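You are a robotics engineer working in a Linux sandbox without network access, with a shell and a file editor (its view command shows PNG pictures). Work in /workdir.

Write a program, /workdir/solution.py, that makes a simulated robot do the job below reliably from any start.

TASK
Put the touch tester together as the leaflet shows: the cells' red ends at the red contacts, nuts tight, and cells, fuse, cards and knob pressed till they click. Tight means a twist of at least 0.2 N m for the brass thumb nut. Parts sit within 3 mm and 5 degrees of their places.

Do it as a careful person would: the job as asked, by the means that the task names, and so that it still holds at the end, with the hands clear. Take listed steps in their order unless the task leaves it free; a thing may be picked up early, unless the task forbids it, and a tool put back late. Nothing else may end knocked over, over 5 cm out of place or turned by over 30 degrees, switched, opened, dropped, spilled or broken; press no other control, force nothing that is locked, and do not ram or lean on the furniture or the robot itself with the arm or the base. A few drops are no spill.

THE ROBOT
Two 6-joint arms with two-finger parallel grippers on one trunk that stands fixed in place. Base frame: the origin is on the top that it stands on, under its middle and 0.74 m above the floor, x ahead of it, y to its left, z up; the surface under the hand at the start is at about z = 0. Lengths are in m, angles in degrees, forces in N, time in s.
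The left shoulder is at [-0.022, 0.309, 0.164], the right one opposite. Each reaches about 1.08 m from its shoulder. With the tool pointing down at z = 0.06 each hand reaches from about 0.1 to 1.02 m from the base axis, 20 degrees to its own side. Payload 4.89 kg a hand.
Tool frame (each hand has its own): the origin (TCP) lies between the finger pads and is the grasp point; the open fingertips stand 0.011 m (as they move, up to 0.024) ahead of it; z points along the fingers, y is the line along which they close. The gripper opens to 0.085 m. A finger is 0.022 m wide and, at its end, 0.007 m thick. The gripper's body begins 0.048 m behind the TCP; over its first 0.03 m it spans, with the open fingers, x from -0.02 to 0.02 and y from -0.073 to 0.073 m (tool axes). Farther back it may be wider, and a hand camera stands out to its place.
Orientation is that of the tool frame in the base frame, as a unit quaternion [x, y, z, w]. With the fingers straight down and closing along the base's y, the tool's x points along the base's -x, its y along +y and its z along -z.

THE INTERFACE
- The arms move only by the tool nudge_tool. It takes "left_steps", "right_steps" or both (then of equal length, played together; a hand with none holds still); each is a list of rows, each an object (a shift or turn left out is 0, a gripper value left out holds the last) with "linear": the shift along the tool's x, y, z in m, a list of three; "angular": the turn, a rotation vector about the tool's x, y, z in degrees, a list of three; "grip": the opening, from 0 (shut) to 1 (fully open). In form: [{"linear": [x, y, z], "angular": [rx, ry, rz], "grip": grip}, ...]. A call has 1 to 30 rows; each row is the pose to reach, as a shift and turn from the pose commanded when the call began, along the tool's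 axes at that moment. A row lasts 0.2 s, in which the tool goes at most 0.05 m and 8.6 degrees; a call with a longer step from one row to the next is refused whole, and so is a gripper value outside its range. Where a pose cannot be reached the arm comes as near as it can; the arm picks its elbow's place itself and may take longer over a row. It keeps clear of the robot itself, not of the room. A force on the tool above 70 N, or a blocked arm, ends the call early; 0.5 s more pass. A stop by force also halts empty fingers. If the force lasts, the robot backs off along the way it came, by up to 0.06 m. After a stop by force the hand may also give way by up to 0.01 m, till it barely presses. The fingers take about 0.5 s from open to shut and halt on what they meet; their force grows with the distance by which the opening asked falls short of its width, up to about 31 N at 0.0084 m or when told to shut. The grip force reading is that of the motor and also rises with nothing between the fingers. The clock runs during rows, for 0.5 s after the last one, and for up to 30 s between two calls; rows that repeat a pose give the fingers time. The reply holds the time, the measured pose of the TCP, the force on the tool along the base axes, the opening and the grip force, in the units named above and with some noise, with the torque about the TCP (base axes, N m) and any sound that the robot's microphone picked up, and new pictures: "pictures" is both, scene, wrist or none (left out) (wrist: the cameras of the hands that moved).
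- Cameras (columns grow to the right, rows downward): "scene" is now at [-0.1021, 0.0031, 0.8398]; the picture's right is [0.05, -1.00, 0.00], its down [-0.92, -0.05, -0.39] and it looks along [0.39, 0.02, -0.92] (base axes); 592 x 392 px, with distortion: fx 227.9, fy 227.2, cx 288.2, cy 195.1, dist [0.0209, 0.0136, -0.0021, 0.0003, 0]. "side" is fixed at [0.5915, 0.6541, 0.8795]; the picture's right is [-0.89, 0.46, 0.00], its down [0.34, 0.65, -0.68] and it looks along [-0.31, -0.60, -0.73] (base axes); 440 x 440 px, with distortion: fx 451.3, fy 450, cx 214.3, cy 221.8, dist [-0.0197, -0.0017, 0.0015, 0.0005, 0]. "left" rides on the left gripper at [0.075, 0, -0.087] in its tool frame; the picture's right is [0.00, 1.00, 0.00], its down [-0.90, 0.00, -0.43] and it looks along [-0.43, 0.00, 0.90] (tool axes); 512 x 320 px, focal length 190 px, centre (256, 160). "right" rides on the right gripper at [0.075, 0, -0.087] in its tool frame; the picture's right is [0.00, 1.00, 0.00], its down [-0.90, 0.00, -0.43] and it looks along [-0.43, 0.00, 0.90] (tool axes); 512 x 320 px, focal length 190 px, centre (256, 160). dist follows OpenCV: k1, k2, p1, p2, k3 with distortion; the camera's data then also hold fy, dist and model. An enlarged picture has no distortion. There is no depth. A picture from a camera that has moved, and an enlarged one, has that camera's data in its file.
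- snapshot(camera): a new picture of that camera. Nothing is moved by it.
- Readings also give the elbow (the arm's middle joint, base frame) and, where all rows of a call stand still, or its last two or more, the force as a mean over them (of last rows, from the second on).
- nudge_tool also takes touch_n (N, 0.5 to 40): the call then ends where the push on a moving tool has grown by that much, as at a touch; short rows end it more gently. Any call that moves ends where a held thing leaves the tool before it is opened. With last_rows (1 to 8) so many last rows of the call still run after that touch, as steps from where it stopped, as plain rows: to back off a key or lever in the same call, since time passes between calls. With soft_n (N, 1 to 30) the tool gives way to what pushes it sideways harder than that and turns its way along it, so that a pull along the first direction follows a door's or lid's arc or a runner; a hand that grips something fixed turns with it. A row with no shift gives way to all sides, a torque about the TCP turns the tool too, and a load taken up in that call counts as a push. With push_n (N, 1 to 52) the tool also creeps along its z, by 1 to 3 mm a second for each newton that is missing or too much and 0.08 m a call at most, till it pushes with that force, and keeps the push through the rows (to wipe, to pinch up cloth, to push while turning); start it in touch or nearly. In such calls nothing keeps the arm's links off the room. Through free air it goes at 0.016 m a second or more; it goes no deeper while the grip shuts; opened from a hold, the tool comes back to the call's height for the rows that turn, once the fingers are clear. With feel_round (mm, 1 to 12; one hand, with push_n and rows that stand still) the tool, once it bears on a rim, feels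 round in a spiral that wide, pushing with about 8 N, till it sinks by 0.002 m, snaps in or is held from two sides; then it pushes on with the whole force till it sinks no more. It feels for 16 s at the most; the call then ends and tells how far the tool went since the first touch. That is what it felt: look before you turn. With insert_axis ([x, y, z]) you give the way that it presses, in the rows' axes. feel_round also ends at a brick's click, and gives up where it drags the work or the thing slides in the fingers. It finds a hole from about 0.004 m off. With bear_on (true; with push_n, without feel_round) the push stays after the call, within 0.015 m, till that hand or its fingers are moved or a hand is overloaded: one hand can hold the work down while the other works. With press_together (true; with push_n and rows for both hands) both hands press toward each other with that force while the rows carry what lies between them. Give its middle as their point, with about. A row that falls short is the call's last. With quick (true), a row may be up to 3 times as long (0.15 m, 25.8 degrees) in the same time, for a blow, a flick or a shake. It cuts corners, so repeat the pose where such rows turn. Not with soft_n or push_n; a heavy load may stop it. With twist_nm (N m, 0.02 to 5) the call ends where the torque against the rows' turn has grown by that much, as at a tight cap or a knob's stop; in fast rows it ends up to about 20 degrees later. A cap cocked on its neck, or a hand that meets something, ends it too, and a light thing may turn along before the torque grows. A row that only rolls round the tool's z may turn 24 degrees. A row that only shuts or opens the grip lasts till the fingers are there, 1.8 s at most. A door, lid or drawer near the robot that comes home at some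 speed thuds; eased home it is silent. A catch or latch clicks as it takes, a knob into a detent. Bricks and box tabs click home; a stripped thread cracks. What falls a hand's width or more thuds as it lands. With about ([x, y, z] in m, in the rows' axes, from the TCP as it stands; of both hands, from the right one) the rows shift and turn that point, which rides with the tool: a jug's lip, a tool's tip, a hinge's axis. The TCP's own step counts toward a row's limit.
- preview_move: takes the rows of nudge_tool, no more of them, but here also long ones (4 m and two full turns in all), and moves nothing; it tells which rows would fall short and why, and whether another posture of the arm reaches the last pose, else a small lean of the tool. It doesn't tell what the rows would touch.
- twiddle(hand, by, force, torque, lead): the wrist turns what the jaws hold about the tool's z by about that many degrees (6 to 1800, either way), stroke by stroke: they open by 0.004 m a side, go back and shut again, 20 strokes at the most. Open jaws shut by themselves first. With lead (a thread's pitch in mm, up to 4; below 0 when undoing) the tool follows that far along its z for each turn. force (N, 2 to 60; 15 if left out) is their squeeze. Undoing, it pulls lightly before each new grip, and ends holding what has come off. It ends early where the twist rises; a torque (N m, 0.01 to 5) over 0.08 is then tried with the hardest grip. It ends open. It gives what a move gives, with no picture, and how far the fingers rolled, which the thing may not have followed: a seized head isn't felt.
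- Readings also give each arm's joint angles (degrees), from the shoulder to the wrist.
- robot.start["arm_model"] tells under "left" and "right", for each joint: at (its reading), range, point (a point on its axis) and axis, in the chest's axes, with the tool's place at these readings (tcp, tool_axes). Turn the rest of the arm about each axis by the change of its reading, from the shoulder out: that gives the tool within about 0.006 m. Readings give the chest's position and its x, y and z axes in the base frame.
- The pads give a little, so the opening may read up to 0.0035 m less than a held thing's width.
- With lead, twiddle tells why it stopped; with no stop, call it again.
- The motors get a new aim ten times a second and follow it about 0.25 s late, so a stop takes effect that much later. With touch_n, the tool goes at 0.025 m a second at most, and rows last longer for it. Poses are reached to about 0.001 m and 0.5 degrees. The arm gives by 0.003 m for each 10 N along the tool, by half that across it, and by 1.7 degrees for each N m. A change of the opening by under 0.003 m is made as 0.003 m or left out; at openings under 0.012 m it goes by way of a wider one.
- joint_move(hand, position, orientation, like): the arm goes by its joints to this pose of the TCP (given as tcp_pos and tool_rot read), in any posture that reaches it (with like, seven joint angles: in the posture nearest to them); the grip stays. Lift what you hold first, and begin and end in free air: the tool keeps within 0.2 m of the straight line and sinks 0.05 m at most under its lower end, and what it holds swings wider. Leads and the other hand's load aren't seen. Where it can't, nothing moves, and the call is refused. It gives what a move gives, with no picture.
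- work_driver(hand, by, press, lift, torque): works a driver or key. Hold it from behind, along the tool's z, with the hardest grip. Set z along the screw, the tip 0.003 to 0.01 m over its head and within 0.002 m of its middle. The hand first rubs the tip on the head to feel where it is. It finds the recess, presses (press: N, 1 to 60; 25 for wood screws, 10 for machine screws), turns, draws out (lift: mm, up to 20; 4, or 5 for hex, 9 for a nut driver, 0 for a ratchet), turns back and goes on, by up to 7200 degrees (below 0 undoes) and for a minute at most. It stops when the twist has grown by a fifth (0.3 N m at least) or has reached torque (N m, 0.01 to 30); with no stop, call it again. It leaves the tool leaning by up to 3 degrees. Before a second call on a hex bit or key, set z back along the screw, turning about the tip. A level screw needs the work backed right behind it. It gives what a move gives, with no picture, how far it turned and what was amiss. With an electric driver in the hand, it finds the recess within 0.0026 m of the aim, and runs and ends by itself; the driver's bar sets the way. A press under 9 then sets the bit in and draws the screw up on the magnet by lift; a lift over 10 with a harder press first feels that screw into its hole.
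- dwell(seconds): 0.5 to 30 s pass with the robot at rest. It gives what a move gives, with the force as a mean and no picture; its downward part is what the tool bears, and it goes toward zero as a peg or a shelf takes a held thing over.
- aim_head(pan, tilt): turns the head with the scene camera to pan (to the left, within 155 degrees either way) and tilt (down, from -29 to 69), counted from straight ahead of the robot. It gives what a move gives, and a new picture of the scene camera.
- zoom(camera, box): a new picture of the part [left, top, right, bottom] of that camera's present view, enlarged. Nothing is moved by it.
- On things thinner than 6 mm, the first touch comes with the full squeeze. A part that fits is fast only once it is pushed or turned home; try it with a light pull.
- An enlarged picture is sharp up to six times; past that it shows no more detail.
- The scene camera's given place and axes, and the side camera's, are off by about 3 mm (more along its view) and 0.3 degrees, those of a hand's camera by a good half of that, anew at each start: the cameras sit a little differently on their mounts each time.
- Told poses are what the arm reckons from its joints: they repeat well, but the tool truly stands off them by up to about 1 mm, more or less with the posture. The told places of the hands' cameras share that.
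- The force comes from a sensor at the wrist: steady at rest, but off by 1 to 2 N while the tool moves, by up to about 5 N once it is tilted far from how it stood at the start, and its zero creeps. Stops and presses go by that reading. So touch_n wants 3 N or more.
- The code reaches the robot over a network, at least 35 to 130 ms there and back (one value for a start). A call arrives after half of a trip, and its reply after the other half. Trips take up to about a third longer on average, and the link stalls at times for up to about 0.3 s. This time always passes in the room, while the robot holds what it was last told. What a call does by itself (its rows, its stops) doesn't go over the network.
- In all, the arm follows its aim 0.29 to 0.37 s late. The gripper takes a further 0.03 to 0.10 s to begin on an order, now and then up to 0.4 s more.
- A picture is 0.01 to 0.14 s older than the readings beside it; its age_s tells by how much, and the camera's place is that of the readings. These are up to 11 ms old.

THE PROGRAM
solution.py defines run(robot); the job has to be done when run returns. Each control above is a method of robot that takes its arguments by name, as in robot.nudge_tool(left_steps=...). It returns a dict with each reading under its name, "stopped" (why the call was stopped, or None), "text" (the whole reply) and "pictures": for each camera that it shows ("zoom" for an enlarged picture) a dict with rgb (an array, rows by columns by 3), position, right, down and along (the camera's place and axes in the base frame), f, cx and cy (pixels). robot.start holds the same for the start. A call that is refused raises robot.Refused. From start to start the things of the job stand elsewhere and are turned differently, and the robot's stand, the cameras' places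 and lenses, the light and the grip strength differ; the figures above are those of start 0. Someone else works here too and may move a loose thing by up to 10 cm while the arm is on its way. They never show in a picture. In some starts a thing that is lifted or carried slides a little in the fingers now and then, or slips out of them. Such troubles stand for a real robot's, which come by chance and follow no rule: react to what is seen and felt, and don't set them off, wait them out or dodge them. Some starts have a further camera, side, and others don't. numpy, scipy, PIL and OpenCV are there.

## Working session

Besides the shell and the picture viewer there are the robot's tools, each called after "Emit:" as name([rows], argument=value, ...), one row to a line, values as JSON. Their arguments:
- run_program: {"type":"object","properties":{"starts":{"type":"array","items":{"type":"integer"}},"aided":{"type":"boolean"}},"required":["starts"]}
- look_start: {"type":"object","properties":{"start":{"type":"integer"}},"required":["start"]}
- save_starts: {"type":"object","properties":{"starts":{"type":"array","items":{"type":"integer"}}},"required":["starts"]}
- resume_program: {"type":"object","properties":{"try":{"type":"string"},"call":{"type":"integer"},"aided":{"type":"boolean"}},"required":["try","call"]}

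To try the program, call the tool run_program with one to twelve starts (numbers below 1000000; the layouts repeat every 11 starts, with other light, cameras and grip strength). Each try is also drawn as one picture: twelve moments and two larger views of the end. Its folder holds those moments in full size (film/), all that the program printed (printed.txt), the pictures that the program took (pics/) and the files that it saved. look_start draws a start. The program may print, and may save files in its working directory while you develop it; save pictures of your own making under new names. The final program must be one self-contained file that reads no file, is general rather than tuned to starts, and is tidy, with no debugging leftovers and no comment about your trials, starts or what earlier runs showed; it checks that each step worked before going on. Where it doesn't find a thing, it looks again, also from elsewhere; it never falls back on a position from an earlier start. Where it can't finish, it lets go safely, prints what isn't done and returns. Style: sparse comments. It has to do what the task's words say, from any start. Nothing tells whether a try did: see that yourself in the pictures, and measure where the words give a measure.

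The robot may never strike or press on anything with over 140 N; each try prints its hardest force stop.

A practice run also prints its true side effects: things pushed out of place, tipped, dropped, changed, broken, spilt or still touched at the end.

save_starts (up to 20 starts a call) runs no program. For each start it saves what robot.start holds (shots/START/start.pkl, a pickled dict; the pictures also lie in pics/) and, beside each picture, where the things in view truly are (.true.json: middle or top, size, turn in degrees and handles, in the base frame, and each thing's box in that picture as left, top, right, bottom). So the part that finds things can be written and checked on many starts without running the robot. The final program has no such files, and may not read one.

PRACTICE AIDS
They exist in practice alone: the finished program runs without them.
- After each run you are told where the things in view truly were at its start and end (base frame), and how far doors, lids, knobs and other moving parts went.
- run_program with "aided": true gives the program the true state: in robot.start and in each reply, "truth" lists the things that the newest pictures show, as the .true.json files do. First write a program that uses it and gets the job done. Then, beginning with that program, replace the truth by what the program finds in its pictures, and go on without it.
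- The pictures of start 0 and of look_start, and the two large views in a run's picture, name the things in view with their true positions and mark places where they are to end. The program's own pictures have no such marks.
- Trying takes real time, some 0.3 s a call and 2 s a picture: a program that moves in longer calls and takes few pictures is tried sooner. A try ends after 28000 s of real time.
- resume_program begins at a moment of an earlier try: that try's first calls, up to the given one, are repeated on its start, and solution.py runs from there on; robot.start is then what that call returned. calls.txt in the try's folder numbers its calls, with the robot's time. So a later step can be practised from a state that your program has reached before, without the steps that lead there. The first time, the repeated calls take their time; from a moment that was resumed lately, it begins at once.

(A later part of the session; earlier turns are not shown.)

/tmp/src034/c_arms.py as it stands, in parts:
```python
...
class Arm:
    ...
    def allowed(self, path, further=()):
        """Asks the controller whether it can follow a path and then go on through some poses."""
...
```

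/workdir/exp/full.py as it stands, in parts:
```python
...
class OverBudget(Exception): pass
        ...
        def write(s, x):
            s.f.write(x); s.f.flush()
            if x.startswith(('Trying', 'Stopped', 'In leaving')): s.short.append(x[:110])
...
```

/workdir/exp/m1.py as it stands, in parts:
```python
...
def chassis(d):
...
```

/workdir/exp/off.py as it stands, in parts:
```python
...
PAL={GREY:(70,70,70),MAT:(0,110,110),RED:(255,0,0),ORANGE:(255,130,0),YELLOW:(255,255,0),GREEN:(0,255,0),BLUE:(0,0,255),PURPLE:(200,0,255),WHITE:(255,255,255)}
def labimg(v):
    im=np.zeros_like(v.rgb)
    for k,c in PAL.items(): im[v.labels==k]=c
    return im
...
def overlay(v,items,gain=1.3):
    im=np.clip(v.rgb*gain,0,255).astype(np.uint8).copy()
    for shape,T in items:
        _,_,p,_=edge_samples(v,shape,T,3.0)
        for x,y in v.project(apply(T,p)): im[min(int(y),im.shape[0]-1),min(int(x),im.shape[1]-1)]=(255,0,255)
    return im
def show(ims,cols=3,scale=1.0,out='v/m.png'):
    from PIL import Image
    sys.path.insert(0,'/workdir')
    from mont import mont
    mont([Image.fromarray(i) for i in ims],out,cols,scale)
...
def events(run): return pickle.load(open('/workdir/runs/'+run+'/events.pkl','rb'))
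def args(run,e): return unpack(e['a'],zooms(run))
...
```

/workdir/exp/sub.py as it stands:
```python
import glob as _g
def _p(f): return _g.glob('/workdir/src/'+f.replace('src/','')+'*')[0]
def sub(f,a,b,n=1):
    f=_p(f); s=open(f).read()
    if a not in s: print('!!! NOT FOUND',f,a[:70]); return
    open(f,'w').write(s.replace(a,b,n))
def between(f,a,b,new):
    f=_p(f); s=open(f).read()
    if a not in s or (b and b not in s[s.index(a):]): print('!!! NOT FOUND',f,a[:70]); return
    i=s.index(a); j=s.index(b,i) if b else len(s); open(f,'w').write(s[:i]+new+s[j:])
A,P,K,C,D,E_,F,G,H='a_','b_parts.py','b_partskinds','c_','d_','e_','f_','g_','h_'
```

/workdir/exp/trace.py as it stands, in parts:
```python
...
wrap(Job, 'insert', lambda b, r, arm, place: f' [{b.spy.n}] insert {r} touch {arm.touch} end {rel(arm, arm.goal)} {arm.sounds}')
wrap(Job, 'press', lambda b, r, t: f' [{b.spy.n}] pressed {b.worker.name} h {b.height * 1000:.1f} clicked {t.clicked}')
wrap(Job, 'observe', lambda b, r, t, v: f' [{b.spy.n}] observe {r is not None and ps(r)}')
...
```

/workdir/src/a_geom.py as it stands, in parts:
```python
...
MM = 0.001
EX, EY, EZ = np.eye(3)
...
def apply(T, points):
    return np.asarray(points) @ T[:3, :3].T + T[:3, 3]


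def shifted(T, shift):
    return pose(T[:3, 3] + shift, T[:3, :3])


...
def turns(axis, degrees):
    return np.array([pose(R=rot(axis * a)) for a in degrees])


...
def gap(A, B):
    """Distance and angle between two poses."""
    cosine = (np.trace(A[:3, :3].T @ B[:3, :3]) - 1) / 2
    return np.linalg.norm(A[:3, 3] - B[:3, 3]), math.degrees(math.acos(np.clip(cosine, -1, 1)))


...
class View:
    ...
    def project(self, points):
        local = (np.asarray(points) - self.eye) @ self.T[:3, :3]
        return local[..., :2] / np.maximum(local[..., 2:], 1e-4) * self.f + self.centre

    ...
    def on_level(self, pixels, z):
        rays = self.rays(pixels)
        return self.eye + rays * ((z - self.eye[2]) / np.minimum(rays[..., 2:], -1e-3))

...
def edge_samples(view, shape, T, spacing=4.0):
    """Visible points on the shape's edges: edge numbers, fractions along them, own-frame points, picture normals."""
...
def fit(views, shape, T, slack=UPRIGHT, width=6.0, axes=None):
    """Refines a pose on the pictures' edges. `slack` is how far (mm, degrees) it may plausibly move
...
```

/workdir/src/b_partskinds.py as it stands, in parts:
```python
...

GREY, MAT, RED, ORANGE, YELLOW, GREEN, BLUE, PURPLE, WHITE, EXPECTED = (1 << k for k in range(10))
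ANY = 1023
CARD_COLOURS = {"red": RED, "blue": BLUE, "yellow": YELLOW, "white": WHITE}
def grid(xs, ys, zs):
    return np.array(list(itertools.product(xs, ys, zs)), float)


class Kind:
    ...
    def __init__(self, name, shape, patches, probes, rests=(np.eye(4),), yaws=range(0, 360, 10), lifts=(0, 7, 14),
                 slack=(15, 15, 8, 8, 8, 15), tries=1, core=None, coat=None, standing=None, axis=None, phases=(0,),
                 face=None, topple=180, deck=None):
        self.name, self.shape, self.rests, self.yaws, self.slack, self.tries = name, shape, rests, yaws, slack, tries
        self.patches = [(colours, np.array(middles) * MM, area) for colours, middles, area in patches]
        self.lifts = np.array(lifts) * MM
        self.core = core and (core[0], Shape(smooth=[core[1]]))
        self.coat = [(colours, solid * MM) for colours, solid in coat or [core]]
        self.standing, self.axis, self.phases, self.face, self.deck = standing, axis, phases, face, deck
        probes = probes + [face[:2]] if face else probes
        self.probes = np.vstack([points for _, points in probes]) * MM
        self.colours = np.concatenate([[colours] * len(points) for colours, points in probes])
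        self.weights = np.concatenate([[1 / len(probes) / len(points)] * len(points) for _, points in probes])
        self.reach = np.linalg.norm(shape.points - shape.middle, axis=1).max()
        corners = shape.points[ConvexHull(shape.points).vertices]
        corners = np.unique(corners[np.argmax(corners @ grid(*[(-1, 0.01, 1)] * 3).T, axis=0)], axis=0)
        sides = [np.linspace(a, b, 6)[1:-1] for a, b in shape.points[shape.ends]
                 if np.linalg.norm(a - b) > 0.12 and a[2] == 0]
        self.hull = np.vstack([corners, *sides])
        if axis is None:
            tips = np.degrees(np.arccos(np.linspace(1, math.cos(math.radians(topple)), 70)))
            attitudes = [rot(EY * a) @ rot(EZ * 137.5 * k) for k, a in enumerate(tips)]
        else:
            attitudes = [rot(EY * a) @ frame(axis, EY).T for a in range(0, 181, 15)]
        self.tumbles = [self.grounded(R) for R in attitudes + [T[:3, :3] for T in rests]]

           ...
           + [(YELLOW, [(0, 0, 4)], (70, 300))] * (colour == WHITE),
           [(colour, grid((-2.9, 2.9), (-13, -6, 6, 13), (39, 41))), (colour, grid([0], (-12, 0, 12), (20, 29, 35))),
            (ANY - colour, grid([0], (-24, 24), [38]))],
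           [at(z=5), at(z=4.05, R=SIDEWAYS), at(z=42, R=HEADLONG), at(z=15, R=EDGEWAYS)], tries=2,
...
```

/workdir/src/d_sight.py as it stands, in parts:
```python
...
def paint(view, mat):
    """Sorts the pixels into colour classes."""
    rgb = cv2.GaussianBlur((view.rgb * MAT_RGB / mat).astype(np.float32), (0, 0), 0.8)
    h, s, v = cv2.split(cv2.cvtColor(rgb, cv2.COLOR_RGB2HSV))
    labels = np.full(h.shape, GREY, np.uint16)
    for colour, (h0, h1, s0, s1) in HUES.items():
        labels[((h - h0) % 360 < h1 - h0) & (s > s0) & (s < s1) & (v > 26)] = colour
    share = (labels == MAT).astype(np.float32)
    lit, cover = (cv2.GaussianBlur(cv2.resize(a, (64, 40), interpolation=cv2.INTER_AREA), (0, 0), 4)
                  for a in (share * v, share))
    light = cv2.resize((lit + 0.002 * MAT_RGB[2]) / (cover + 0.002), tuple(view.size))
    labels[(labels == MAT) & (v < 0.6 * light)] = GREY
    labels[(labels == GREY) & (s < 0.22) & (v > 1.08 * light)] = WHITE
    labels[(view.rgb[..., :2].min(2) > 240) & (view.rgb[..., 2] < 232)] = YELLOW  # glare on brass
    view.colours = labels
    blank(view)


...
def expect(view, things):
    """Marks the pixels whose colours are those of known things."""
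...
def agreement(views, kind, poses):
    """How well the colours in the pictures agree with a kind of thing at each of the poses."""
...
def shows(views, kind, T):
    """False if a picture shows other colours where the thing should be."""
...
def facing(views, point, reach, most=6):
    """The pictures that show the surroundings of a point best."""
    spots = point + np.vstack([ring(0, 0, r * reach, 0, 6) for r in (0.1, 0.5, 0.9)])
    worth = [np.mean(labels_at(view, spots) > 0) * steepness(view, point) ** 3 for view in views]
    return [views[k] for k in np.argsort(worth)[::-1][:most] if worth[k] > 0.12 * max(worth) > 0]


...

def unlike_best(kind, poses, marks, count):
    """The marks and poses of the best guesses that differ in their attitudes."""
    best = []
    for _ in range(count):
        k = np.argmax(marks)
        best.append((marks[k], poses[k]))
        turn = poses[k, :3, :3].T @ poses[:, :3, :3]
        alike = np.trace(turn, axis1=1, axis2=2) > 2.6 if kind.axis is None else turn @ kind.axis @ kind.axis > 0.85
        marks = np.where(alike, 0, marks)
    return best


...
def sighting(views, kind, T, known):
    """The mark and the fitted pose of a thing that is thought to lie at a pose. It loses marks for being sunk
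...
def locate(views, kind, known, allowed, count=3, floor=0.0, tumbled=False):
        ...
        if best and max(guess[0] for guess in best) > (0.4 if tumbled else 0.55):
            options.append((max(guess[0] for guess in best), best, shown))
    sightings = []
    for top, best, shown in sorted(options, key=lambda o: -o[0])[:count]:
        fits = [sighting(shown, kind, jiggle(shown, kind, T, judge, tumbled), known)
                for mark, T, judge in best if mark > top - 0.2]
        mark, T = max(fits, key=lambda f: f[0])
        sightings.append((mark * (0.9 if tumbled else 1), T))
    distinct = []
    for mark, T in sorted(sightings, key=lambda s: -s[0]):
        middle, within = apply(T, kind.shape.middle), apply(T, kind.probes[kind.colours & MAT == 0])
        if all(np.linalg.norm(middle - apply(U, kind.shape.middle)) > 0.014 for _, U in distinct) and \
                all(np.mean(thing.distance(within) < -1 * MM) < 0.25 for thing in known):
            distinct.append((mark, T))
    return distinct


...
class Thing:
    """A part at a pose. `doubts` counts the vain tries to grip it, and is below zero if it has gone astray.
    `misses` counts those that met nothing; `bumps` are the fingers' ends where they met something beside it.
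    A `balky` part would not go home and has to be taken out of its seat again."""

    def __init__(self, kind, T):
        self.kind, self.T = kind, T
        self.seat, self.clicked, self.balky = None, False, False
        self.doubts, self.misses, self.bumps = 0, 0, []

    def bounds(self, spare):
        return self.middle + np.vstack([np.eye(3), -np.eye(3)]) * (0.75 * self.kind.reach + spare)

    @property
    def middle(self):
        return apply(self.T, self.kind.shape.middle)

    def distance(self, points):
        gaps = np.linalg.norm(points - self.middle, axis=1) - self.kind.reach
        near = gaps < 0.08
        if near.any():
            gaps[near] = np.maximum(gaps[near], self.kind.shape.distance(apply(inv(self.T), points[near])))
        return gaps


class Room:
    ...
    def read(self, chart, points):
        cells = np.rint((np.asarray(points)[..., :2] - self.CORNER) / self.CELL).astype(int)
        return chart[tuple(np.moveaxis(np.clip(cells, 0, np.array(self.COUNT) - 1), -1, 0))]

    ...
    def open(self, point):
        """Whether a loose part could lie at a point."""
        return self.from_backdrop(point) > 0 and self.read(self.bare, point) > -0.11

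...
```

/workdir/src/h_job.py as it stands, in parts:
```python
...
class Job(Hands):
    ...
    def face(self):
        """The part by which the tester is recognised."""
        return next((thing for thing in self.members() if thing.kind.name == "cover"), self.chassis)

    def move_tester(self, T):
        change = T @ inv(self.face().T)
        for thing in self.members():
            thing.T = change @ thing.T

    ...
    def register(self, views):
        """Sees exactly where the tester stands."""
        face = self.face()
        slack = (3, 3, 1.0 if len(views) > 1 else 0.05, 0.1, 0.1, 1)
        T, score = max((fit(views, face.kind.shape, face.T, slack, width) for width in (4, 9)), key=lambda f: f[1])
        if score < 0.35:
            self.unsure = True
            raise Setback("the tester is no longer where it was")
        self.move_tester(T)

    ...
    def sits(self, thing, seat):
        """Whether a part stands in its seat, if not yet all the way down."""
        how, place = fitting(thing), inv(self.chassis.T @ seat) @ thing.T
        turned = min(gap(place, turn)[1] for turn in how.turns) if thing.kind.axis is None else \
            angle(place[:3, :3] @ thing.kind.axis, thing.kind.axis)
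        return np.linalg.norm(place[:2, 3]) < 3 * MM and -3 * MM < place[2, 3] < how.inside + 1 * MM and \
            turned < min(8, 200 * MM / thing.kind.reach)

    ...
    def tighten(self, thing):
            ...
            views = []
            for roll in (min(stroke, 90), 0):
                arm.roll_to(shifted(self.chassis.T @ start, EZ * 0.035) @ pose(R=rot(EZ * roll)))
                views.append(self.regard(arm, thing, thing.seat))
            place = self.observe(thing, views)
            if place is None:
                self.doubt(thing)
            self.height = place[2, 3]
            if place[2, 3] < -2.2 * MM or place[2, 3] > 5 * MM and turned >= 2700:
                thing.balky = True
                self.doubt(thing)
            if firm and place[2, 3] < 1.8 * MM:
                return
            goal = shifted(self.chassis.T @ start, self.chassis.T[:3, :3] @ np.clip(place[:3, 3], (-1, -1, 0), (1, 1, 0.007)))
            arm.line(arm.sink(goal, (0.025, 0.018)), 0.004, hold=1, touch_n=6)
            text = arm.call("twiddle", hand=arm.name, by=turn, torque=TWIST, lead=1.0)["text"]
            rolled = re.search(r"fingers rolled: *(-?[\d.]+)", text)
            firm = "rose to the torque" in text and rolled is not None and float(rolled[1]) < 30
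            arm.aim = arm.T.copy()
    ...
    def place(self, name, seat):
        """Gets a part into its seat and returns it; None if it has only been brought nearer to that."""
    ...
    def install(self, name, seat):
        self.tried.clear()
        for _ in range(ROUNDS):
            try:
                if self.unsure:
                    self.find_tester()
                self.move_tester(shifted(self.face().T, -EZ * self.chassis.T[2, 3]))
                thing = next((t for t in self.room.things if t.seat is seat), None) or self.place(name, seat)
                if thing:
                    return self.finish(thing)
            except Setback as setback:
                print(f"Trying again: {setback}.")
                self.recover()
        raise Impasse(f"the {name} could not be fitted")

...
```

```bash
cd /workdir; cat > /tmp/ed4.py <<'EOF'
exec(open('/workdir/exp/sub.py').read())
sub(H,"                self.move_tester(shifted(self.face().T, -EZ * self.chassis.T[2, 3]))\n","")
between(H,"        slack = (3, 3, 1.0 if len(views) > 1 else 0.05","        if score < 0.35:",
'''        level = shifted(face.T, -EZ * self.chassis.T[2, 3])
        starts = [(face.T, 0.05)] if len(views) < 2 else [(level, 1.0), (level, 0.05)]
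        fits = [fit(views, face.kind.shape, T, (3, 3, rise, 0.1, 0.1, 1), width) for T, rise in starts for width in (4, 9)]
        T, score = max(fits, key=lambda f: f[1] * (abs(f[0][2, 3] - level[2, 3]) < 1.3 * MM))
''')
for f in (D,H):
    p=_p(f); s=open(p).read().replace('.clicked','.caught'); open(p,'w').write(s)
sub(D,"    A `balky` part would not go home and has to be taken out of its seat again.","    It is `caught` once it has clicked or taken its thread, and `balky` if it has to come out of its seat again.")
sub(H,"""            if place[2, 3] < -2.2 * MM or place[2, 3] > 5 * MM and turned >= 2700:
                thing.balky = True
""","""            thing.caught |= turned > 0 and place[2, 3] < 4.5 * MM
            # A nut that is upside down drops right down its stud, and one that is askew stays on top.
            if not thing.caught and (place[2, 3] < -2.7 * MM or turned >= 2700):
                thing.balky = True
""")
sub(H,"""        turned = min(gap(place, turn)[1]""","""        if thing.caught:
            return np.linalg.norm(place[:3, 3]) < 0.02
        turned = min(gap(place, turn)[1]""")
EOF
python /tmp/ed4.py; sed -i 's/t\.clicked/t.caught/' exp/trace.py; for r in 66 69; do awk '/^## 10/{on=1} on' runs/037_start$r/log.txt | cut -c1-170 | grep "search\|inspect" | head -8; done; python - <<'EOF'
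exec(open('/workdir/exp/off.py').read())
ims=[]
for run,c in (('037_start66',(0.307,-0.056,0.054)),('037_start69',(0.301,-0.012,0.043))):
    E=[e for e in events(run) if e['by']=='search' and e['f']=='locate' and e['a'][1]['kind']=='white card']
    print(run,[(e['n'],len(e['a'][0])) for e in E[::3]])
    a=args(run,E[0]); c=np.array(c)
    for v in a[0][:2]:
        expect(v,a[2]); x,y=v.project(c).astype(int); h=130
        lab=labimg(v); 
        for im in (v.rgb,): ims.append(np.pad(im,((h,h),(h,h),(0,0)))[y:y+2*h,x:x+2*h])
        lab=np.zeros_like(v.rgb)
        for k,col in PAL.items(): lab[v.labels&511==k]=col
        lab[v.labels>=512]//=2
        ims.append(np.pad(lab,((h,h),(h,h),(0,0)))[y:y+2*h,x:x+2*h])
show(ims,4,1.3)
EOF
```

```text
 [1730] inspect white card right True [ 308.7 -210.3    5.1] [-0.  0. 90.] err [ 0.7 -0.3  0.1]
 [1899] search white card [320. -41.  58.] up [0.71 0.71 0.07] true [([307.0, -56.0, 54.0], 2.0, 90)]
 [1905] inspect white card right False [299.2 -39.7  56.2] [ 96.7  37.5 102.2] err [13.2 15.4  3.7]
 [1914] inspect white card left False [299.2 -39.7  56.2] [ 96.7  37.5 102.2] err [13.2 15.4  3.7]
 [2061] search white card [306. -70.  54.] up [-0.11 -0.81  0.57] true [([307.0, -56.0, 54.0], 2.0, 90)]
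 [2067] inspect white card right False [314.3 -55.2  41.5] [-23.2 -71.9 143. ] err [ -0.8 -14.3  -0.4]
 [2075] inspect white card left False [314.3 -55.2  41.5] [-23.2 -71.9 143. ] err [ -0.8 -14.3  -0.4]
 [2221] search white card [319. -35.  67.] up [-0.16  0.98 -0.08] true [([307.0, -56.0, 54.0], 2.0, 90)]
 [1647] inspect white card right True [ 319.7 -171.6    6.2] [ -0.   -0.  -87.9] err [-0.3 -0.6  1.2]
 [1812] search white card [-172.  542.   53.] up [ 0.   -0.11  0.99] true [([301.0, -12.0, 43.0], -171.0, 90)]
 [1820] inspect white card left False [-171.2  539.5   32. ] [-6.1 -0.9 15.8] err [-472.8  553.6    9.9]
 [1822] inspect white card right False [-171.2  539.5   32. ] [-6.1 -0.9 15.8] err [-472.8  553.6    9.9]
 [1965] search white card [331.  63.  60.] up [ 0. -0.  1.] true [([301.0, -12.0, 43.0], -171.0, 90)]
 [1973] inspect white card left False [331.3  63.5  39. ] [ 0.  -0.  88.5] err [30.3 75.5 17. ]
 [1981] inspect white card right False [331.3  63.5  39. ] [ 0.  -0.  88.5] err [30.3 75.5 17. ]
 [2125] search white card [-372.  519.   12.] up [ 0.91 -0.33  0.26] true [([301.0, -12.0, 43.0], -171.0, 90)]
037_start66 [(1758, 2), (1817, 8), (1899, 12), (1929, 2), (1983, 8), (2061, 12), (2089, 2), (2143, 8), (2221, 12), (2250, 2), (2304, 8), (2382, 12), (2410, 2), (2464, 8), (2545, 12)]
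037_start69 [(1677, 2), (1733, 8), (1812, 12), (1834, 2), (1887, 8), (1965, 12), (1995, 2), (2047, 8), (2125, 12), (2149, 2), (2202, 8), (2280, 12), (2308, 2), (2362, 8), (2443, 12)]
```

View /workdir/v/m.png

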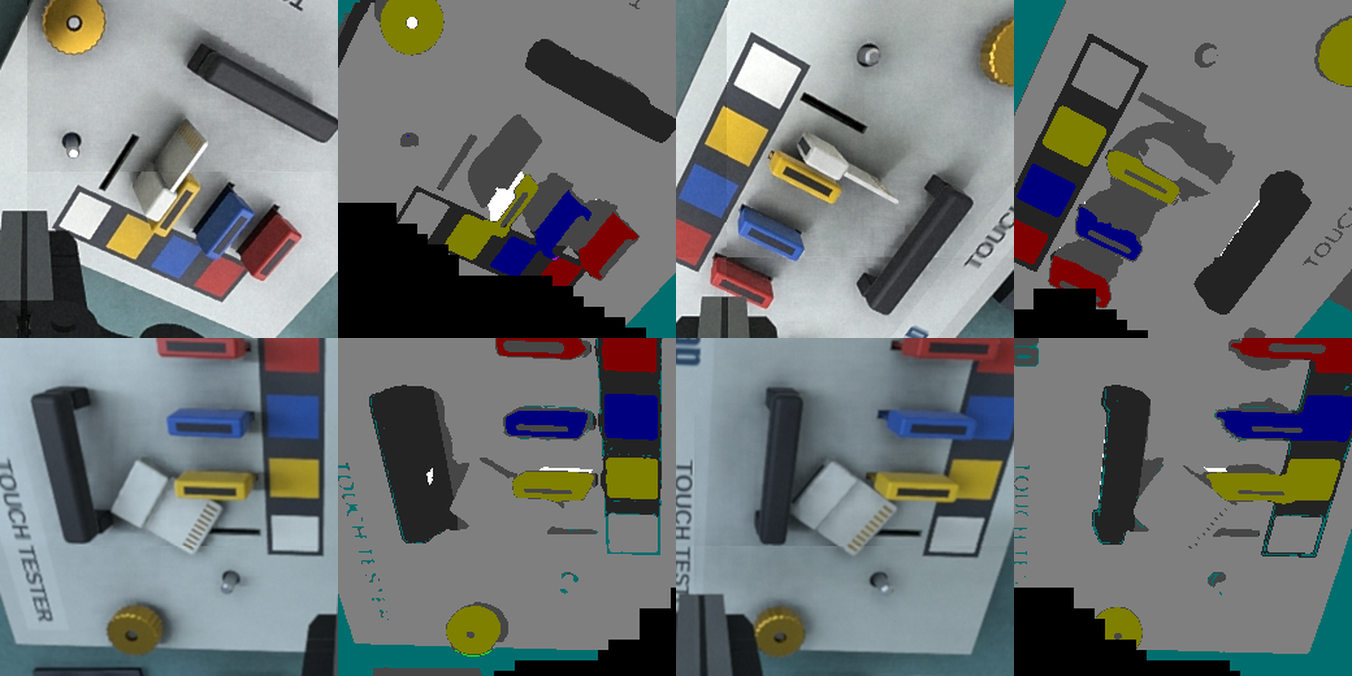

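```bash
cd /workdir; cat > /tmp/ed5.py <<'EOF'
exec(open('/workdir/exp/sub.py').read())
sub(K,"GREY, MAT, RED, ORANGE, YELLOW, GREEN, BLUE, PURPLE, WHITE, EXPECTED = (1 << k for k in range(10))\nANY = 1023",
"GREY, MAT, RED, ORANGE, YELLOW, GREEN, BLUE, PURPLE, WHITE, PALE, EXPECTED = (1 << k for k in range(11))\nANY = 2047 - PALE")
sub(K,"""           [(colour, grid((-2.9, 2.9), (-13, -6, 6, 13), (39, 41))), (colour, grid([0], (-12, 0, 12), (20, 29, 35))),
            (ANY - colour, grid([0], (-24, 24), [38]))],""",
"""           [(colour, grid((-2.9, 2.9), (-13, -6, 6, 13), (39, 41))), (colour, grid([0], (-12, 0, 12), (20, 29, 35))),
            (ANY - colour, grid([0], (-24, 24), [38]))],""")
sub(K,"        self.weights = np.concatenate(","        self.colours[(self.colours == WHITE) & bool(standing)] |= PALE\n        self.weights = np.concatenate(")
sub(D,"    labels[(view.rgb[..., :2].min(2) > 240)","    labels[(labels == GREY) & (s < 0.22) & (v > 0.75 * light)] |= PALE\n    labels[(view.rgb[..., :2].min(2) > 240)")
sub(D,"def unlike_best(",'''def pale_edges(view, pixel):
    """For six directions, how plainly an edge between pale shades runs near each pixel."""
    dx, dy = (cv2.Sobel(view.tone.mean(2), cv2.CV_32F, *order) for order in ((1, 0), (0, 1)))
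    strength, way = 1 - 2.5 / (2.5 + dx * dx + dy * dy), np.arctan2(dy, dx) * 6 / np.pi
    pale = cv2.erode((view.labels & (WHITE | PALE) > 0).astype(np.uint8), np.ones((5, 5)))
    near = np.ones((1 + 2 * round(1.2 * MM / pixel),) * 2)
    return np.array([np.where(pale, cv2.dilate(strength * pale * (np.abs((way - k + 3) % 6 - 3) < 0.75), near), 0.3)
                     for k in range(6)])


def traces(views, kind, cover, allowed):
    """Guesses, by its edges alone, at the pose of a white thing on the white cover."""
    spots = apply(cover.T, grid(np.arange(-99, 100, 3), np.arange(-84, 85, 3), [cover.kind.deck / MM]) * MM)
    spots = spots[[allowed(spot) for spot in spots]]
    if not len(spots):
        return []
    rests = [shifted(rest, -apply(rest, kind.shape.middle) * (1, 1, 0)) for rest in kind.rests[1:]]
    attitudes = np.concatenate([turns(EZ, range(0, 360, 8)) @ rest for rest in rests])
    marks, middle = np.zeros((len(attitudes), len(spots))), spots.mean(0)
    for view in facing(views, middle, 0.03, 2):
        pixel = math.dist(view.eye, middle) / view.f
        edges, open_view = pale_edges(view, pixel), copy.copy(view)
        open_view.screens = []
        for row, T in zip(marks, attitudes):
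            _, _, points, normals = edge_samples(open_view, kind.shape, shifted(T, middle), 5 * MM / pixel)
            x, y = np.moveaxis(np.clip(view.project(spots[:, None] + apply(T, points)), 0, view.size - 1).astype(int), -1, 0)
            ways = np.rint(np.arctan2(normals[:, 1], normals[:, 0]) * 6 / np.pi).astype(int) % 6
            row += edges[ways, y, x].sum(1) / (len(points) + 10)
    poses = np.array([shifted(T, spots[k]) for T, k in zip(attitudes, marks.argmax(1))])
    return [T for _, T in unlike_best(kind, poses, marks.max(1), 6)]


def unlike_best(''')
sub(D,"    distinct = []\n",'''    for cover in (thing for thing in known if thing.kind.name == "cover" and kind.name == "white card" and tumbled):
        sightings += [sighting(views, kind, T, known) for T in traces(views, kind, cover, allowed)]
    distinct = []
''')
EOF
python /tmp/ed5.py; grep -n "range(9)\|== GREY\|== MAT" src/*.py; cat > exp/t6.py <<'EOF'
exec(open('/workdir/exp/off.py').read())
ims=[]
for run in sys.argv[1:]:
    E=[e for e in events(run) if e['by'] in('search','inspect') and e['f']=='locate' and e['a'][1]['kind']=='white card' and e['k'].get('tumbled',e['a'][-1] is True) and len(e['a'][0])==2]
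    for e in E[:5]:
        views,kind,known=args(run,e)[:3]; c=np.array([t[1] for t in e['truth'] if t[0]=='white model card'] or [(0,0,0)])[0]
        for v in views: expect(v,known)
        cover=[t for t in known if t.kind.name=='cover'][0]; t0=time.time()
        m=np.mean([v.on_level(v.size/2,0.045) for v in views],axis=0)
        G=traces(views,kind,cover,(lambda p:True) if e['by']=='search' else (lambda p: math.dist(p[:2],m[:2])<0.05)); t1=time.time()-t0
        S=[sighting(views,kind,T,known) for T in G]
        print(run,e['n'],e['by'],'%.0fs'%t1,[(round(float(m),2),round(1000*math.dist(apply(T,kind.shape.middle),c))) for m,T in S])
        if S:
            mark,T=max(S,key=lambda s:s[0]); v=views[0]; im=overlay(v,[(kind.shape,T)],1); x,y=np.clip(v.project(T[:3,3]),0,v.size).astype(int); h=int(0.05*v.f/math.dist(v.eye,T[:3,3]))
            ims.append(cv2.resize(np.pad(im,((h,h),(h,h),(0,0)))[y:y+2*h,x:x+2*h],(260,260))); print('    agree %.2f'%agreement(views,kind,T[None])[0],shows(views,kind,T))
show(ims,5,1)
EOF
python exp/t6.py 037_start66 037_start69 037_start72
```

```text
src/d_sight.py:25:    share = (labels == MAT).astype(np.float32)
src/d_sight.py:29:    labels[(labels == MAT) & (v < 0.6 * light)] = GREY
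src/d_sight.py:30:    labels[(labels == GREY) & (s < 0.22) & (v > 1.08 * light)] = WHITE
src/d_sight.py:31:    labels[(labels == GREY) & (s < 0.22) & (v > 0.75 * light)] |= PALE
src/d_sight.py:52:    coats = sum(cv2.dilate(coats & (1 << k), spare) for k in range(9))
src/d_sight.py:390:            seen[steep] = labels_at(view, self.spots[steep]) == MAT
037_start66 1758 search 3s [(0.15, 55), (0.34, 55), (0.21, 90), (0.21, 91), (0.61, 1), (0.24, 3)]
    agree 0.87 True
037_start66 1905 inspect 1s [(0.58, 0), (0.29, 17), (0.14, 3), (0.17, 6), (0.09, 17), (0.09, 29)]
    agree 0.83 True
037_start66 1914 inspect 1s [(0.53, 2), (0.17, 5), (0.08, 49), (0.11, 16), (0.18, 14), (0.08, 60)]
    agree 0.83 True
037_start66 1929 search 4s [(0.21, 100), (0.55, 1), (0.16, 95), (0.35, 101), (0.23, 100), (0.28, 5)]
    agree 0.85 True
037_start66 2067 inspect 1s [(0.44, 2), (0.22, 8), (0.21, 17), (0.22, 9), (0.04, 54), (0.18, 32)]
    agree 0.79 True
037_start69 1677 search 3s [(0.45, 1), (0.19, 1), (0.1, 11), (0.18, 11), (0.12, 83), (0.17, 18)]
    agree 0.76 True
037_start69 1820 inspect 0s []
037_start69 1834 search 0s [(0.0, 149), (0.0, 149), (0.0, 149), (0.0, 149), (0.0, 149), (0.0, 149)]
    agree 0.40 True
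037_start69 1973 inspect 1s [(0.05, 58), (0.11, 33), (0.05, 57), (0.11, 37), (0.04, 79), (0.02, 78)]
    agree 0.69 True
037_start69 1981 inspect 1s [(0.08, 62), (0.03, 78), (0.11, 78), (0.03, 78), (0.1, 98), (0.02, 71)]
    agree 0.59 True
037_start72 1322 search 4s [(0.02, 257), (0.02, 257), (0.13, 180), (0.04, 253), (0.15, 162), (0.09, 204)]
    agree 0.60 True
037_start72 1328 inspect 0s [(0.09, 67), (0.04, 72), (0.22, 73), (0.2, 69), (0.08, 67), (0.11, 69)]
    agree 0.95 True
037_start72 1346 inspect 0s [(0.07, 61), (0.04, 59), (0.04, 53), (0.04, 66), (0.02, 56), (0.05, 60)]
    agree 0.71 True
037_start72 1359 inspect 0s [(0.16, 64), (0.09, 59), (0.03, 60), (0.18, 63), (0.03, 59), (0.07, 60)]
    agree 0.85 True
037_start72 1383 search 2s [(0.33, 107), (0.26, 120), (0.34, 107), (0.3, 119), (0.17, 113), (0.05, 145)]
    agree 0.91 True
```

View /workdir/v/m.png

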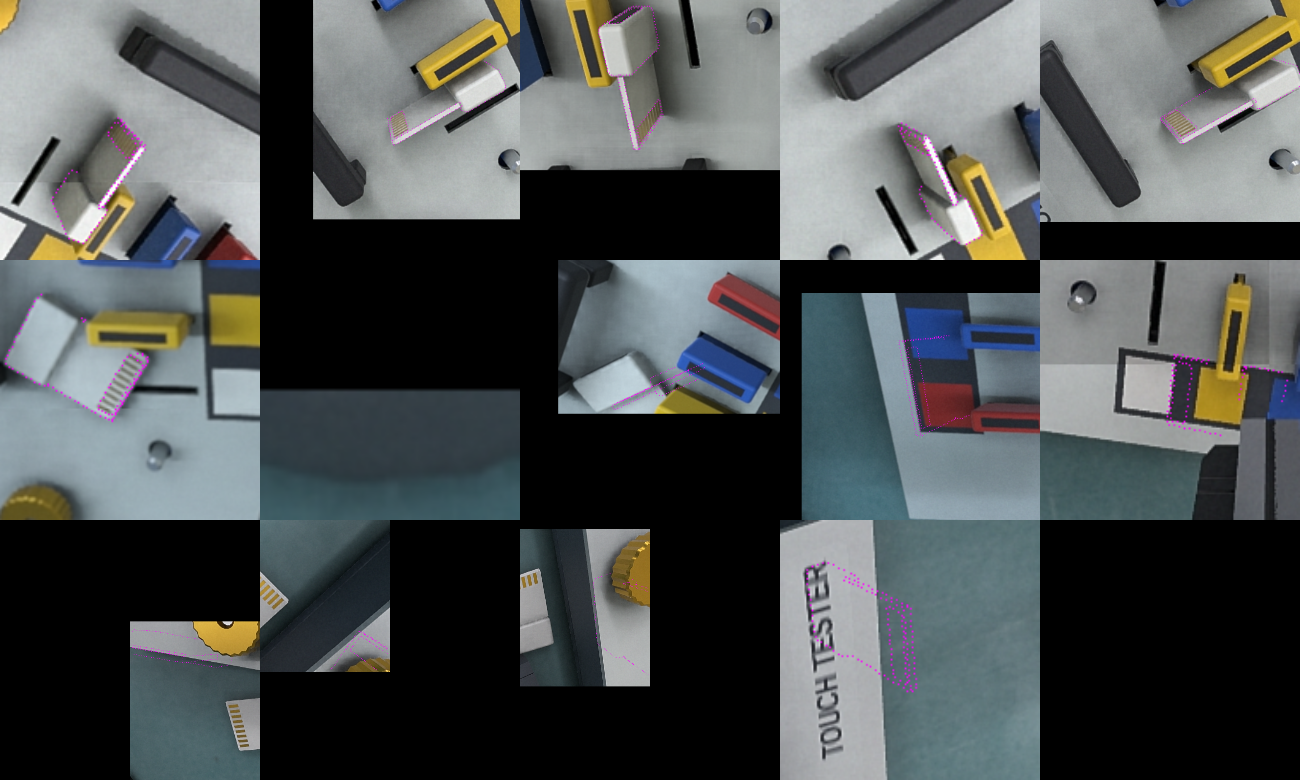

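```bash
cd /workdir; sed -i 's/    return \[T for _, T in unlike_best(kind, poses, marks.max(1), 6)\]/    return unlike_best(kind, poses, marks.max(1), 6)/' src/d_sight.py
sed -i 's/S=\[sighting(views,kind,T,known) for T in G\]/S=[sighting(views,kind,T,known) for _,T in G]; print("    coarse",[round(float(m),2) for m,_ in G])/' exp/t6.py; python exp/t6.py 037_start66 037_start69 037_start72 | grep -v agree
```

```text
    coarse [1.09, 1.01, 1.0, 0.99, 0.99, 0.9]
037_start66 1758 search 3s [(0.15, 55), (0.34, 55), (0.21, 90), (0.21, 91), (0.61, 1), (0.24, 3)]
    coarse [1.17, 0.97, 0.96, 0.94, 0.73, 0.7]
037_start66 1905 inspect 1s [(0.58, 0), (0.29, 17), (0.14, 3), (0.17, 6), (0.09, 17), (0.09, 29)]
    coarse [0.96, 0.87, 0.79, 0.74, 0.72, 0.69]
037_start66 1914 inspect 1s [(0.53, 2), (0.17, 5), (0.08, 49), (0.11, 16), (0.18, 14), (0.08, 60)]
    coarse [1.16, 1.08, 1.06, 1.04, 1.0, 0.93]
037_start66 1929 search 4s [(0.21, 100), (0.55, 1), (0.16, 95), (0.35, 101), (0.23, 100), (0.28, 5)]
    coarse [1.07, 0.95, 0.94, 0.92, 0.72, 0.7]
037_start66 2067 inspect 1s [(0.44, 2), (0.22, 8), (0.21, 17), (0.22, 9), (0.04, 54), (0.18, 32)]
    coarse [1.18, 1.05, 0.91, 0.86, 0.85, 0.8]
037_start69 1677 search 3s [(0.45, 1), (0.19, 1), (0.1, 11), (0.18, 11), (0.12, 83), (0.17, 18)]
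    coarse []
037_start69 1820 inspect 0s []
    coarse [0.0, 0.0, 0.0, 0.0, 0.0, 0.0]
037_start69 1834 search 0s [(0.0, 149), (0.0, 149), (0.0, 149), (0.0, 149), (0.0, 149), (0.0, 149)]
    coarse [0.7, 0.69, 0.68, 0.66, 0.66, 0.66]
037_start69 1973 inspect 1s [(0.05, 58), (0.11, 33), (0.05, 57), (0.11, 37), (0.04, 79), (0.02, 78)]
    coarse [0.72, 0.72, 0.68, 0.67, 0.67, 0.66]
037_start69 1981 inspect 1s [(0.08, 62), (0.03, 78), (0.11, 78), (0.03, 78), (0.1, 98), (0.02, 71)]
    coarse [0.89, 0.89, 0.79, 0.76, 0.76, 0.75]
037_start72 1322 search 4s [(0.02, 257), (0.02, 257), (0.13, 180), (0.04, 253), (0.15, 162), (0.09, 204)]
    coarse [0.69, 0.67, 0.65, 0.64, 0.63, 0.63]
037_start72 1328 inspect 0s [(0.09, 67), (0.04, 72), (0.22, 73), (0.2, 69), (0.08, 67), (0.11, 69)]
    coarse [0.58, 0.58, 0.57, 0.56, 0.54, 0.53]
037_start72 1346 inspect 0s [(0.07, 61), (0.04, 59), (0.04, 53), (0.04, 66), (0.02, 56), (0.05, 60)]
    coarse [0.69, 0.65, 0.64, 0.63, 0.6, 0.59]
037_start72 1359 inspect 0s [(0.16, 64), (0.09, 59), (0.03, 60), (0.18, 63), (0.03, 59), (0.07, 60)]
    coarse [0.77, 0.74, 0.73, 0.68, 0.52, 0.51]
037_start72 1383 search 2s [(0.33, 107), (0.26, 120), (0.34, 107), (0.3, 119), (0.17, 113), (0.05, 145)]
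```

```bash
cd /workdir; cat > /tmp/ed6.py <<'EOF'
exec(open('/workdir/exp/sub.py').read())
between(D,"    near = np.ones((1 + 2 * round(1.2 * MM / pixel),) * 2)","def traces(",'''    near = np.ones((1 + 2 * round(1.2 * MM / pixel),) * 2)
    edges = np.array([cv2.dilate(strength * pale * (np.abs((way - k + 3) % 6 - 3) < 0.75), near) for k in range(6)])
    return np.where(pale, edges - 0.7 * np.roll(edges, 3, axis=0), 0.15)


''')
sub(D,"    return unlike_best(kind, poses, marks.max(1), 6)","    return [T for _, T in unlike_best(kind, poses, marks.max(1) * agreement(views, kind, poses), 8)]")
sub(D,"        sightings += [sighting(views, kind, T, known) for T in traces(views, kind, cover, allowed)]",
"""        fits = [sighting(views, kind, T, known) for T in traces(views, kind, cover, allowed)]
        sightings += [(mark * min(1.0, 2 * mark), T) for mark, T in fits]""")
EOF
python /tmp/ed6.py; sed -i 's/S=\[sighting(views,kind,T,known) for _,T in G\].*/S=[sighting(views,kind,T,known) for T in G]/' exp/t6.py; python exp/t6.py 037_start66 037_start69 037_start72 | grep -v agree
```

```text
037_start66 1758 search 3s [(0.61, 1), (0.18, 60), (0.15, 55), (0.21, 59), (0.21, 4), (0.18, 13), (0.18, 9), (0.19, 11)]
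037_start66 1905 inspect 1s [(0.26, 1), (0.17, 16), (0.17, 6), (0.17, 4), (0.17, 3), (0.11, 31), (0.09, 11), (0.09, 17)]
037_start66 1914 inspect 1s [(0.53, 2), (0.17, 5), (0.11, 16), (0.15, 12), (0.07, 46), (0.08, 60), (0.03, 33), (0.1, 20)]
037_start66 1929 search 4s [(0.55, 1), (0.26, 2), (0.17, 5), (0.21, 100), (0.33, 8), (0.34, 62), (0.27, 63), (0.23, 13)]
037_start66 2067 inspect 1s [(0.44, 2), (0.21, 17), (0.11, 9), (0.16, 9), (0.12, 34), (0.09, 12), (0.13, 33), (0.07, 30)]
037_start69 1677 search 4s [(0.45, 1), (0.19, 1), (0.1, 4), (0.26, 13), (0.22, 20), (0.17, 23), (0.24, 36), (0.12, 83)]
037_start69 1820 inspect 0s []
037_start69 1834 search 0s [(0.0, 149), (0.0, 149), (0.0, 149), (0.0, 149), (0.0, 149), (0.0, 149), (0.0, 149), (0.0, 149)]
037_start69 1973 inspect 1s [(0.15, 90), (0.09, 37), (0.17, 40), (0.11, 38), (0.06, 34), (0.1, 35), (0.14, 37), (0.09, 54)]
037_start69 1981 inspect 1s [(0.1, 98), (0.23, 94), (0.08, 62), (0.08, 70), (0.14, 111), (0.13, 47), (0.23, 93), (0.1, 92)]
037_start72 1322 search 4s [(0.14, 165), (0.23, 198), (0.21, 168), (0.22, 219), (0.27, 209), (0.15, 187), (0.28, 219), (0.14, 111)]
037_start72 1328 inspect 0s [(0.12, 79), (0.2, 69), (0.13, 79), (0.2, 67), (0.11, 69), (0.05, 64), (0.03, 68), (0.09, 78)]
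037_start72 1346 inspect 0s [(0.1, 59), (0.11, 65), (0.04, 66), (0.08, 64), (0.05, 60), (0.03, 66), (0.06, 61), (0.15, 52)]
037_start72 1359 inspect 0s [(0.11, 62), (0.09, 59), (0.18, 63), (0.13, 64), (0.07, 66), (0.16, 62), (0.09, 57), (0.1, 65)]
037_start72 1383 search 2s [(0.3, 118), (0.34, 107), (0.3, 104), (0.26, 119), (0.13, 129), (0.18, 97), (0.15, 107), (0.18, 116)]
```

```bash
cd /workdir; awk '/^## 10/{on=1} /^## 11/{exit} on' runs/037_start72/log.txt | cut -c1-165 | grep -v "^   (touch" | sed -n 5,46p; awk '/^## 10/{on=1} /^## 11/{exit} on' runs/037_start68/log.txt | cut -c1-165 | grep -v "^   (touch" | sed -n 5,40p
```

```text
FORCED DROP white card [ 72.  25. 132.] t 2817
Trying again: forced.
 [1322] search white card [ 261. -185.   14.] up [0.99 0.12 0.01] true [([254.0, -189.0, 4.0], -175.0, 90)]
 [1328] inspect white card right True [ 232.7 -190.8    4.1] [-4.3 89.9  4.3] err [-0.4  0.2  0.1]
  plan ('stage', 'right', 'w22.6', 'g42 t10') 10s at [144.7 -37.3   4. ] [-80.2  61.4  80.3]
Trying again: the white card did not come between the pads.
 [1346] inspect white card right True [ 246.6 -176.9    4.1] [ 8.5 89.7 -8.5] err [0.3 1.2 0.1]
  plan ('slide', 'right', 'w0.0', 'g0 t18') 20s at [128.7 -25.9   4. ] [-68.4  69.8  68.5]
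 [1353] slid right to [ 246.6 -176.9    4.1] [ 8.5 89.7 -8.5] wanted [ 244.4 -189.7    4.1] [ 8.5 89.7 -8.5] F [2.2 0.4 0.1]
 [1359] inspect white card right True [ 246.5 -177.1    4.1] [ 8.6 89.7 -8.6] err [0.1 0.9 0.1]
  plan ('stage', 'right', 'w22.8', 'g43 t14') 16s at [128.9 -26.    4. ] [-68.3  69.8  68.4]
Trying again: the white card did not come between the pads.
 [1383] search white card [ 279. -175.    4.] up [-1.  0. -0.] true [([279.0, -175.0, 4.0], 165.0, 90)]
 [1389] inspect white card right True [ 258.9 -169.     4.1] [ 11.8  89.4 -11.8] err [0.2 0.5 0.1]
  plan ('slide', 'right', 'w0.0', 'g0 t20') 14s at [118.8 -15.1   4. ] [-65.2  71.7  65.3]
 [1398] slid right to [ 241.8 -183.9    3.8] [-7.4 89.4  7.6] wanted [ 240.7 -184.7    4.1] [-7.8 89.8  7.8] F [ 1.5  0.1 -0.8]
 [1404] inspect white card right True [ 241.5 -184.     4.1] [-7.3 89.8  7.3] err [0.2 0.4 0.1]
  plan ('stage', 'right', 'w22.5', 'g42 t9') 5s at [136.6 -29.8   4. ] [-83.   59.2  83.1]
Trying again: the white card did not come between the pads.
 [1422] inspect white card right True [ 254.4 -171.9    4.1] [ 3.1 90.  -3.1] err [0.4 0.7 0.1]
  plan ('stage', 'right', 'w22.8', 'g43 t22') 11s at [122.5 -19.1   4. ] [-73.5  66.4  73.5]
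Trying again: the white card did not come between the pads.
 [1446] search white card [ 279. -170.    4.] up [-1.  0. -0.] true [([279.0, -171.0, 4.0], 168.0, 90)]
 [1452] inspect white card right True [ 258.3 -166.4    4.1] [ 9.  89.7 -9. ] err [-0.1  0.4  0.1]
  plan ('slide', 'right', 'w0.0', 'g0 t20') 12s at [116.4 -16.2   4. ] [-68.   70.1  68. ]
 [1462] slid right to [ 241.6 -172.5    4. ] [ 9.  89.5 -9. ] wanted [ 240.5 -173.     4.1] [ 9.  89.7 -9. ] F [ 1.8  0.5 -0.5]
 [1468] inspect white card right True [ 241.1 -173.2    4.1] [ 9.  89.7 -9. ] err [-0.3  0.6  0.1]
  plan ('stage', 'right', 'w42.1', 'g28 t10') 4s at [125.9 -32.    4. ] [-67.9  70.1  68. ]
Trying again: the fingers met something beside the white card.
 [1484] inspect white card right True [ 241.1 -173.1    4.1] [ 8.9 89.7 -8.9] err [-0.3  0.7  0.1]
  plan ('stage', 'right', 'w22.8', 'g43 t86') 17s at [125.9 -32.    4. ] [-68.   70.1  68. ]
Trying again: the white card did not come between the pads.
 [1502] inspect white card right True [ 256.  -164.5    4.1] [ 9.3 89.7 -9.3] err [0.5 1.2 0.1]
  plan ('stage', 'right', 'w23.7', 'g44 t80') 9s at [114.9 -18.8   4. ] [-67.7  70.3  67.7]
Trying again: the fingers met something beside the white card.
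 [1518] inspect white card right True [ 256.  -164.5    4.1] [ 9.3 89.6 -9.3] err [0.6 1.2 0.1]
  plan ('slide', 'right', 'w0.0', 'g10 t89') 12s at [114.9 -18.8   4. ] [-67.6  70.3  67.7]
 [1527] slid right to [ 239.  -170.3    3.7] [ 9.1 89.5 -9.6] wanted [ 238.2 -171.1    4.1] [ 9.3 89.6 -9.3] F [ 1.5  1.3 -0.2]
 [1533] inspect white card right True [ 237.9 -171.     4.1] [ 9.3 89.6 -9.3] err [0.5 0.7 0.1]
  plan ('stage', 'right', 'w42.1', 'g28 t12') 3s at [124.3 -35.5   4. ] [-67.6  70.3  67.7]
 [1542] took right w42.050000174324694/42.0 lean 0 c12
 [1546] gauge 0.58 slide [ 0.4 -0.   0.1] [ 0.3 -0.  -0. ] err [-0.8  0.2  0. ]
  [1801] nudge_tool | heard: thud
FORCED DROP white card [ 71.  34. 133.] t 3777
Trying again: forced.
 [1816] search white card [366. -99.  16.] up [0.96 0.21 0.17] true [([365.0, -83.0, 13.0], 92.0, 116)]
 [1822] inspect white card right True [ 366.5 -104.4   14.4] [-81.   79.1  66.2] err [ 0.2 -1.  -3.6]
  plan ('pass', 'left', 'w30.0', 'g0 t13') 1s at [166.5  38.3  14.4] [-140.4    7.7  110.6]
Trying again: the fingers met something beside the white card.
 [1844] inspect white card right True [ 365.4 -101.8   23.1] [-90.7  87.1  55.6] err [-0.4 -0.1  0.6]
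  plan ('slide', 'left', 'w0.0', 'g0 t10') 22s at [163.8  37.5  23.2] [-150.8    6.9   92.5]
 [1855] slid left to [365.4 -98.5  22.1] [-90.8  87.   55.5] wanted [364.8 -97.9  23.1] [-90.7  87.1  55.6] F [ 0.1  0.3 -0.2]
 [1863] inspect white card right True [ 365.8 -101.6   23.6] [-91.6  86.3  56.2] err [-0.3  0.1  1.1]
  plan ('pass', 'right', 'w30.0', 'g10 t16') 1s at [163.6  37.9  23.6] [-151.1    5.5   92.9]
  [1871] nudge_tool | stops so far: 1, the hardest at 70 N / stopped in row 1 (right hand): the force on the tool passed its limit at 70 N (the readings are from aft
  [1872] nudge_tool | stops so far: 1, the hardest at 70 N
 [1872] took right w30/26.4 lean 27 c16
  [1873] nudge_tool | stops so far: 1, the hardest at 70 N
  [1875] nudge_tool | stops so far: 1, the hardest at 70 N
  [1877] nudge_tool | stops so far: 1, the hardest at 70 N
 [1878] gauge 0.11 slide [ 1.6 -0.1  3.6] [ 0.  -0.4 -0.1] err [-16.2 251.4  93.7]
  [1879] nudge_tool | stops so far: 1, the hardest at 70 N
  [1881] nudge_tool | stops so far: 1, the hardest at 70 N
  [1883] nudge_tool | stops so far: 1, the hardest at 70 N
  [1884] nudge_tool | stops so far: 1, the hardest at 70 N
  [1885] nudge_tool | stops so far: 1, the hardest at 70 N
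  [1886] nudge_tool | stops so far: 1, the hardest at 70 N
  [1887] nudge_tool | stops so far: 1, the hardest at 70 N
Trying again: the white card was missed in passing it on.
  [1888] dwell | stops so far: 1, the hardest at 70 N
  [1889] dwell | stops so far: 1, the hardest at 70 N
  [1891] nudge_tool | stops so far: 1, the hardest at 70 N
  [1893] nudge_tool | stops so far: 1, the hardest at 70 N
  [1894] nudge_tool | stops so far: 1, the hardest at 70 N
 [1895] gauge 0.00 slide [ 1.4 -0.1  3.5] [ 0.  -0.4 -0.1] err [ -2.8 343.8  35.2]
  [1896] nudge_tool | stops so far: 1, the hardest at 70 N
  [1897] nudge_tool | stops so far: 1, the hardest at 70 N
  [1898] nudge_tool | stops so far: 1, the hardest at 70 N
```

```bash
cd /workdir; awk '/^## 6/{on=1} /^## 7/{exit} on' runs/037_start71/log.txt | cut -c1-260 | grep -v "^   (touch" | sed -n 5,22p;  awk '/^## 6/{on=1} /^## 7/{exit} on' runs/037_start71/log.txt | grep -B8 -A3 "took" | tail -12 | cut -c1-200
```

```text
FORCED DROP nut [109. -29. 102.] t 1626
Trying again: forced.
 [870] search nut [  10. -160.    7.] up [ 0.  0. -1.] true [([256.0, -113.0, 46.0], 55.0, 0), ([10.0, -159.0, 7.0], 133.0, 180)]
 [876] inspect nut right True [  10.1 -159.5   14. ] [-180.     2.6   -0. ] err [ 0.1 -0.5  0. ]
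  plan ('pass', 'left', 'w25.4', 'g2 t9') 6s at [162.7 -28.9  14.3] [2.270e+01 1.784e+02 1.000e-01]
preview: right hand would fall short: row 5, 6, 7, 8, 9, 10, 11, 12, 13 (row 5: the arm would meet the robot's body; short by 0.02 m and 3.0 degrees; another posture of 
Trying again: there is no way to the nut.
 [890] inspect nut right True [  10.  -159.6   14. ] [-180.     3.4    0. ] err [-0.  -0.6  0. ]
  plan ('pass', 'left', 'w25.4', 'g2 t29') 6s at [162.9 -28.9  14.3] [2.350e+01 1.783e+02 1.000e-01]
Trying again: there is no way to the nut.
 [903] inspect nut right True [   9.9 -159.5   14. ] [180.   -2.7  -0. ] err [-0.1 -0.5  0. ]
  plan ('slide', 'right', 'w0.0', 'g20 t8') 10s at [163.  -29.   14.3] [2.280e+01 1.784e+02 1.000e-01]
 [910] slid right to [   9.9 -159.5   14. ] [180.   -2.7  -0. ] wanted [   6.  -160.3   14. ] [180.   -2.7  -0. ] F [-0.7 -1.3 -0.7]
 [916] inspect nut right True [  10.  -159.5   14. ] [180.   -3.3   0. ] err ?
  plan ('pass', 'left', 'w25.4', 'g3 t54') 7s at [162.8 -29.   14.3] [2.330e+01 1.784e+02 1.000e-01]
preview: right hand would fall short: row 6, 7, 8, 9, 10, 11, 12, 13, 14 (row 6: the arm would meet the robot's body; short by 0.022 m and 4.0 degrees; another posture o
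Trying again: there is no way to the nut.
 [930] inspect nut right True [   9.9 -159.5   14. ] [  43.4 -174.7   -0. ] err ?
  plan ('pass', 'left', 'w25.4', 'g2 t161') 11s at [162.7 -29.   14.3] [2.260e+01 1.785e+02 1.000e-01]
Trying again: there is no way to the nut.
   (touch ['[0.  0.3 0.2] F [ 0.2  0.3 -0.9]', '[-0.4  0.5  3.6] F [ 0.1 -0.3  0.3]'] w [38.1, 0.0] )
 [1044] inspect nut right True [   9.9 -159.4   14. ] [180.   -2.9  -0. ] err ?
  plan ('slide', 'right', 'w0.0', 'g20 t8') 12s at [162.9 -29.   14.3] [2.300e+01 1.784e+02 1.000e-01]
 [1051] slid right to [   9.9 -159.4   14. ] [180.   -2.9  -0. ] wanted [   7.  -162.2   14. ] [180.   -2.9  -0. ] F [-0.4 -0.2  0.5]
 [1057] inspect nut right True [  10.  -159.4   14. ] [180.   -2.9   0. ] err [ 0.  -0.4  0. ]
  plan ('pass', 'left', 'w25.4', 'g4 t181') 8s at [162.8 -29.   14.3] [2.290e+01 1.784e+02 1.000e-01]
 [1069] took left w25.4/25.6 lean 38 c181
 [1075] gauge 0.59 slide [-0.   0.  -0.3] [ 0.  -0.  -0.3] err [ 1.2  0.6 -0.6]
 [1087] passed w25.6
 [1093] unit moved [ 1.  -0.3 -0.6] [-0. -0.  0.]
```

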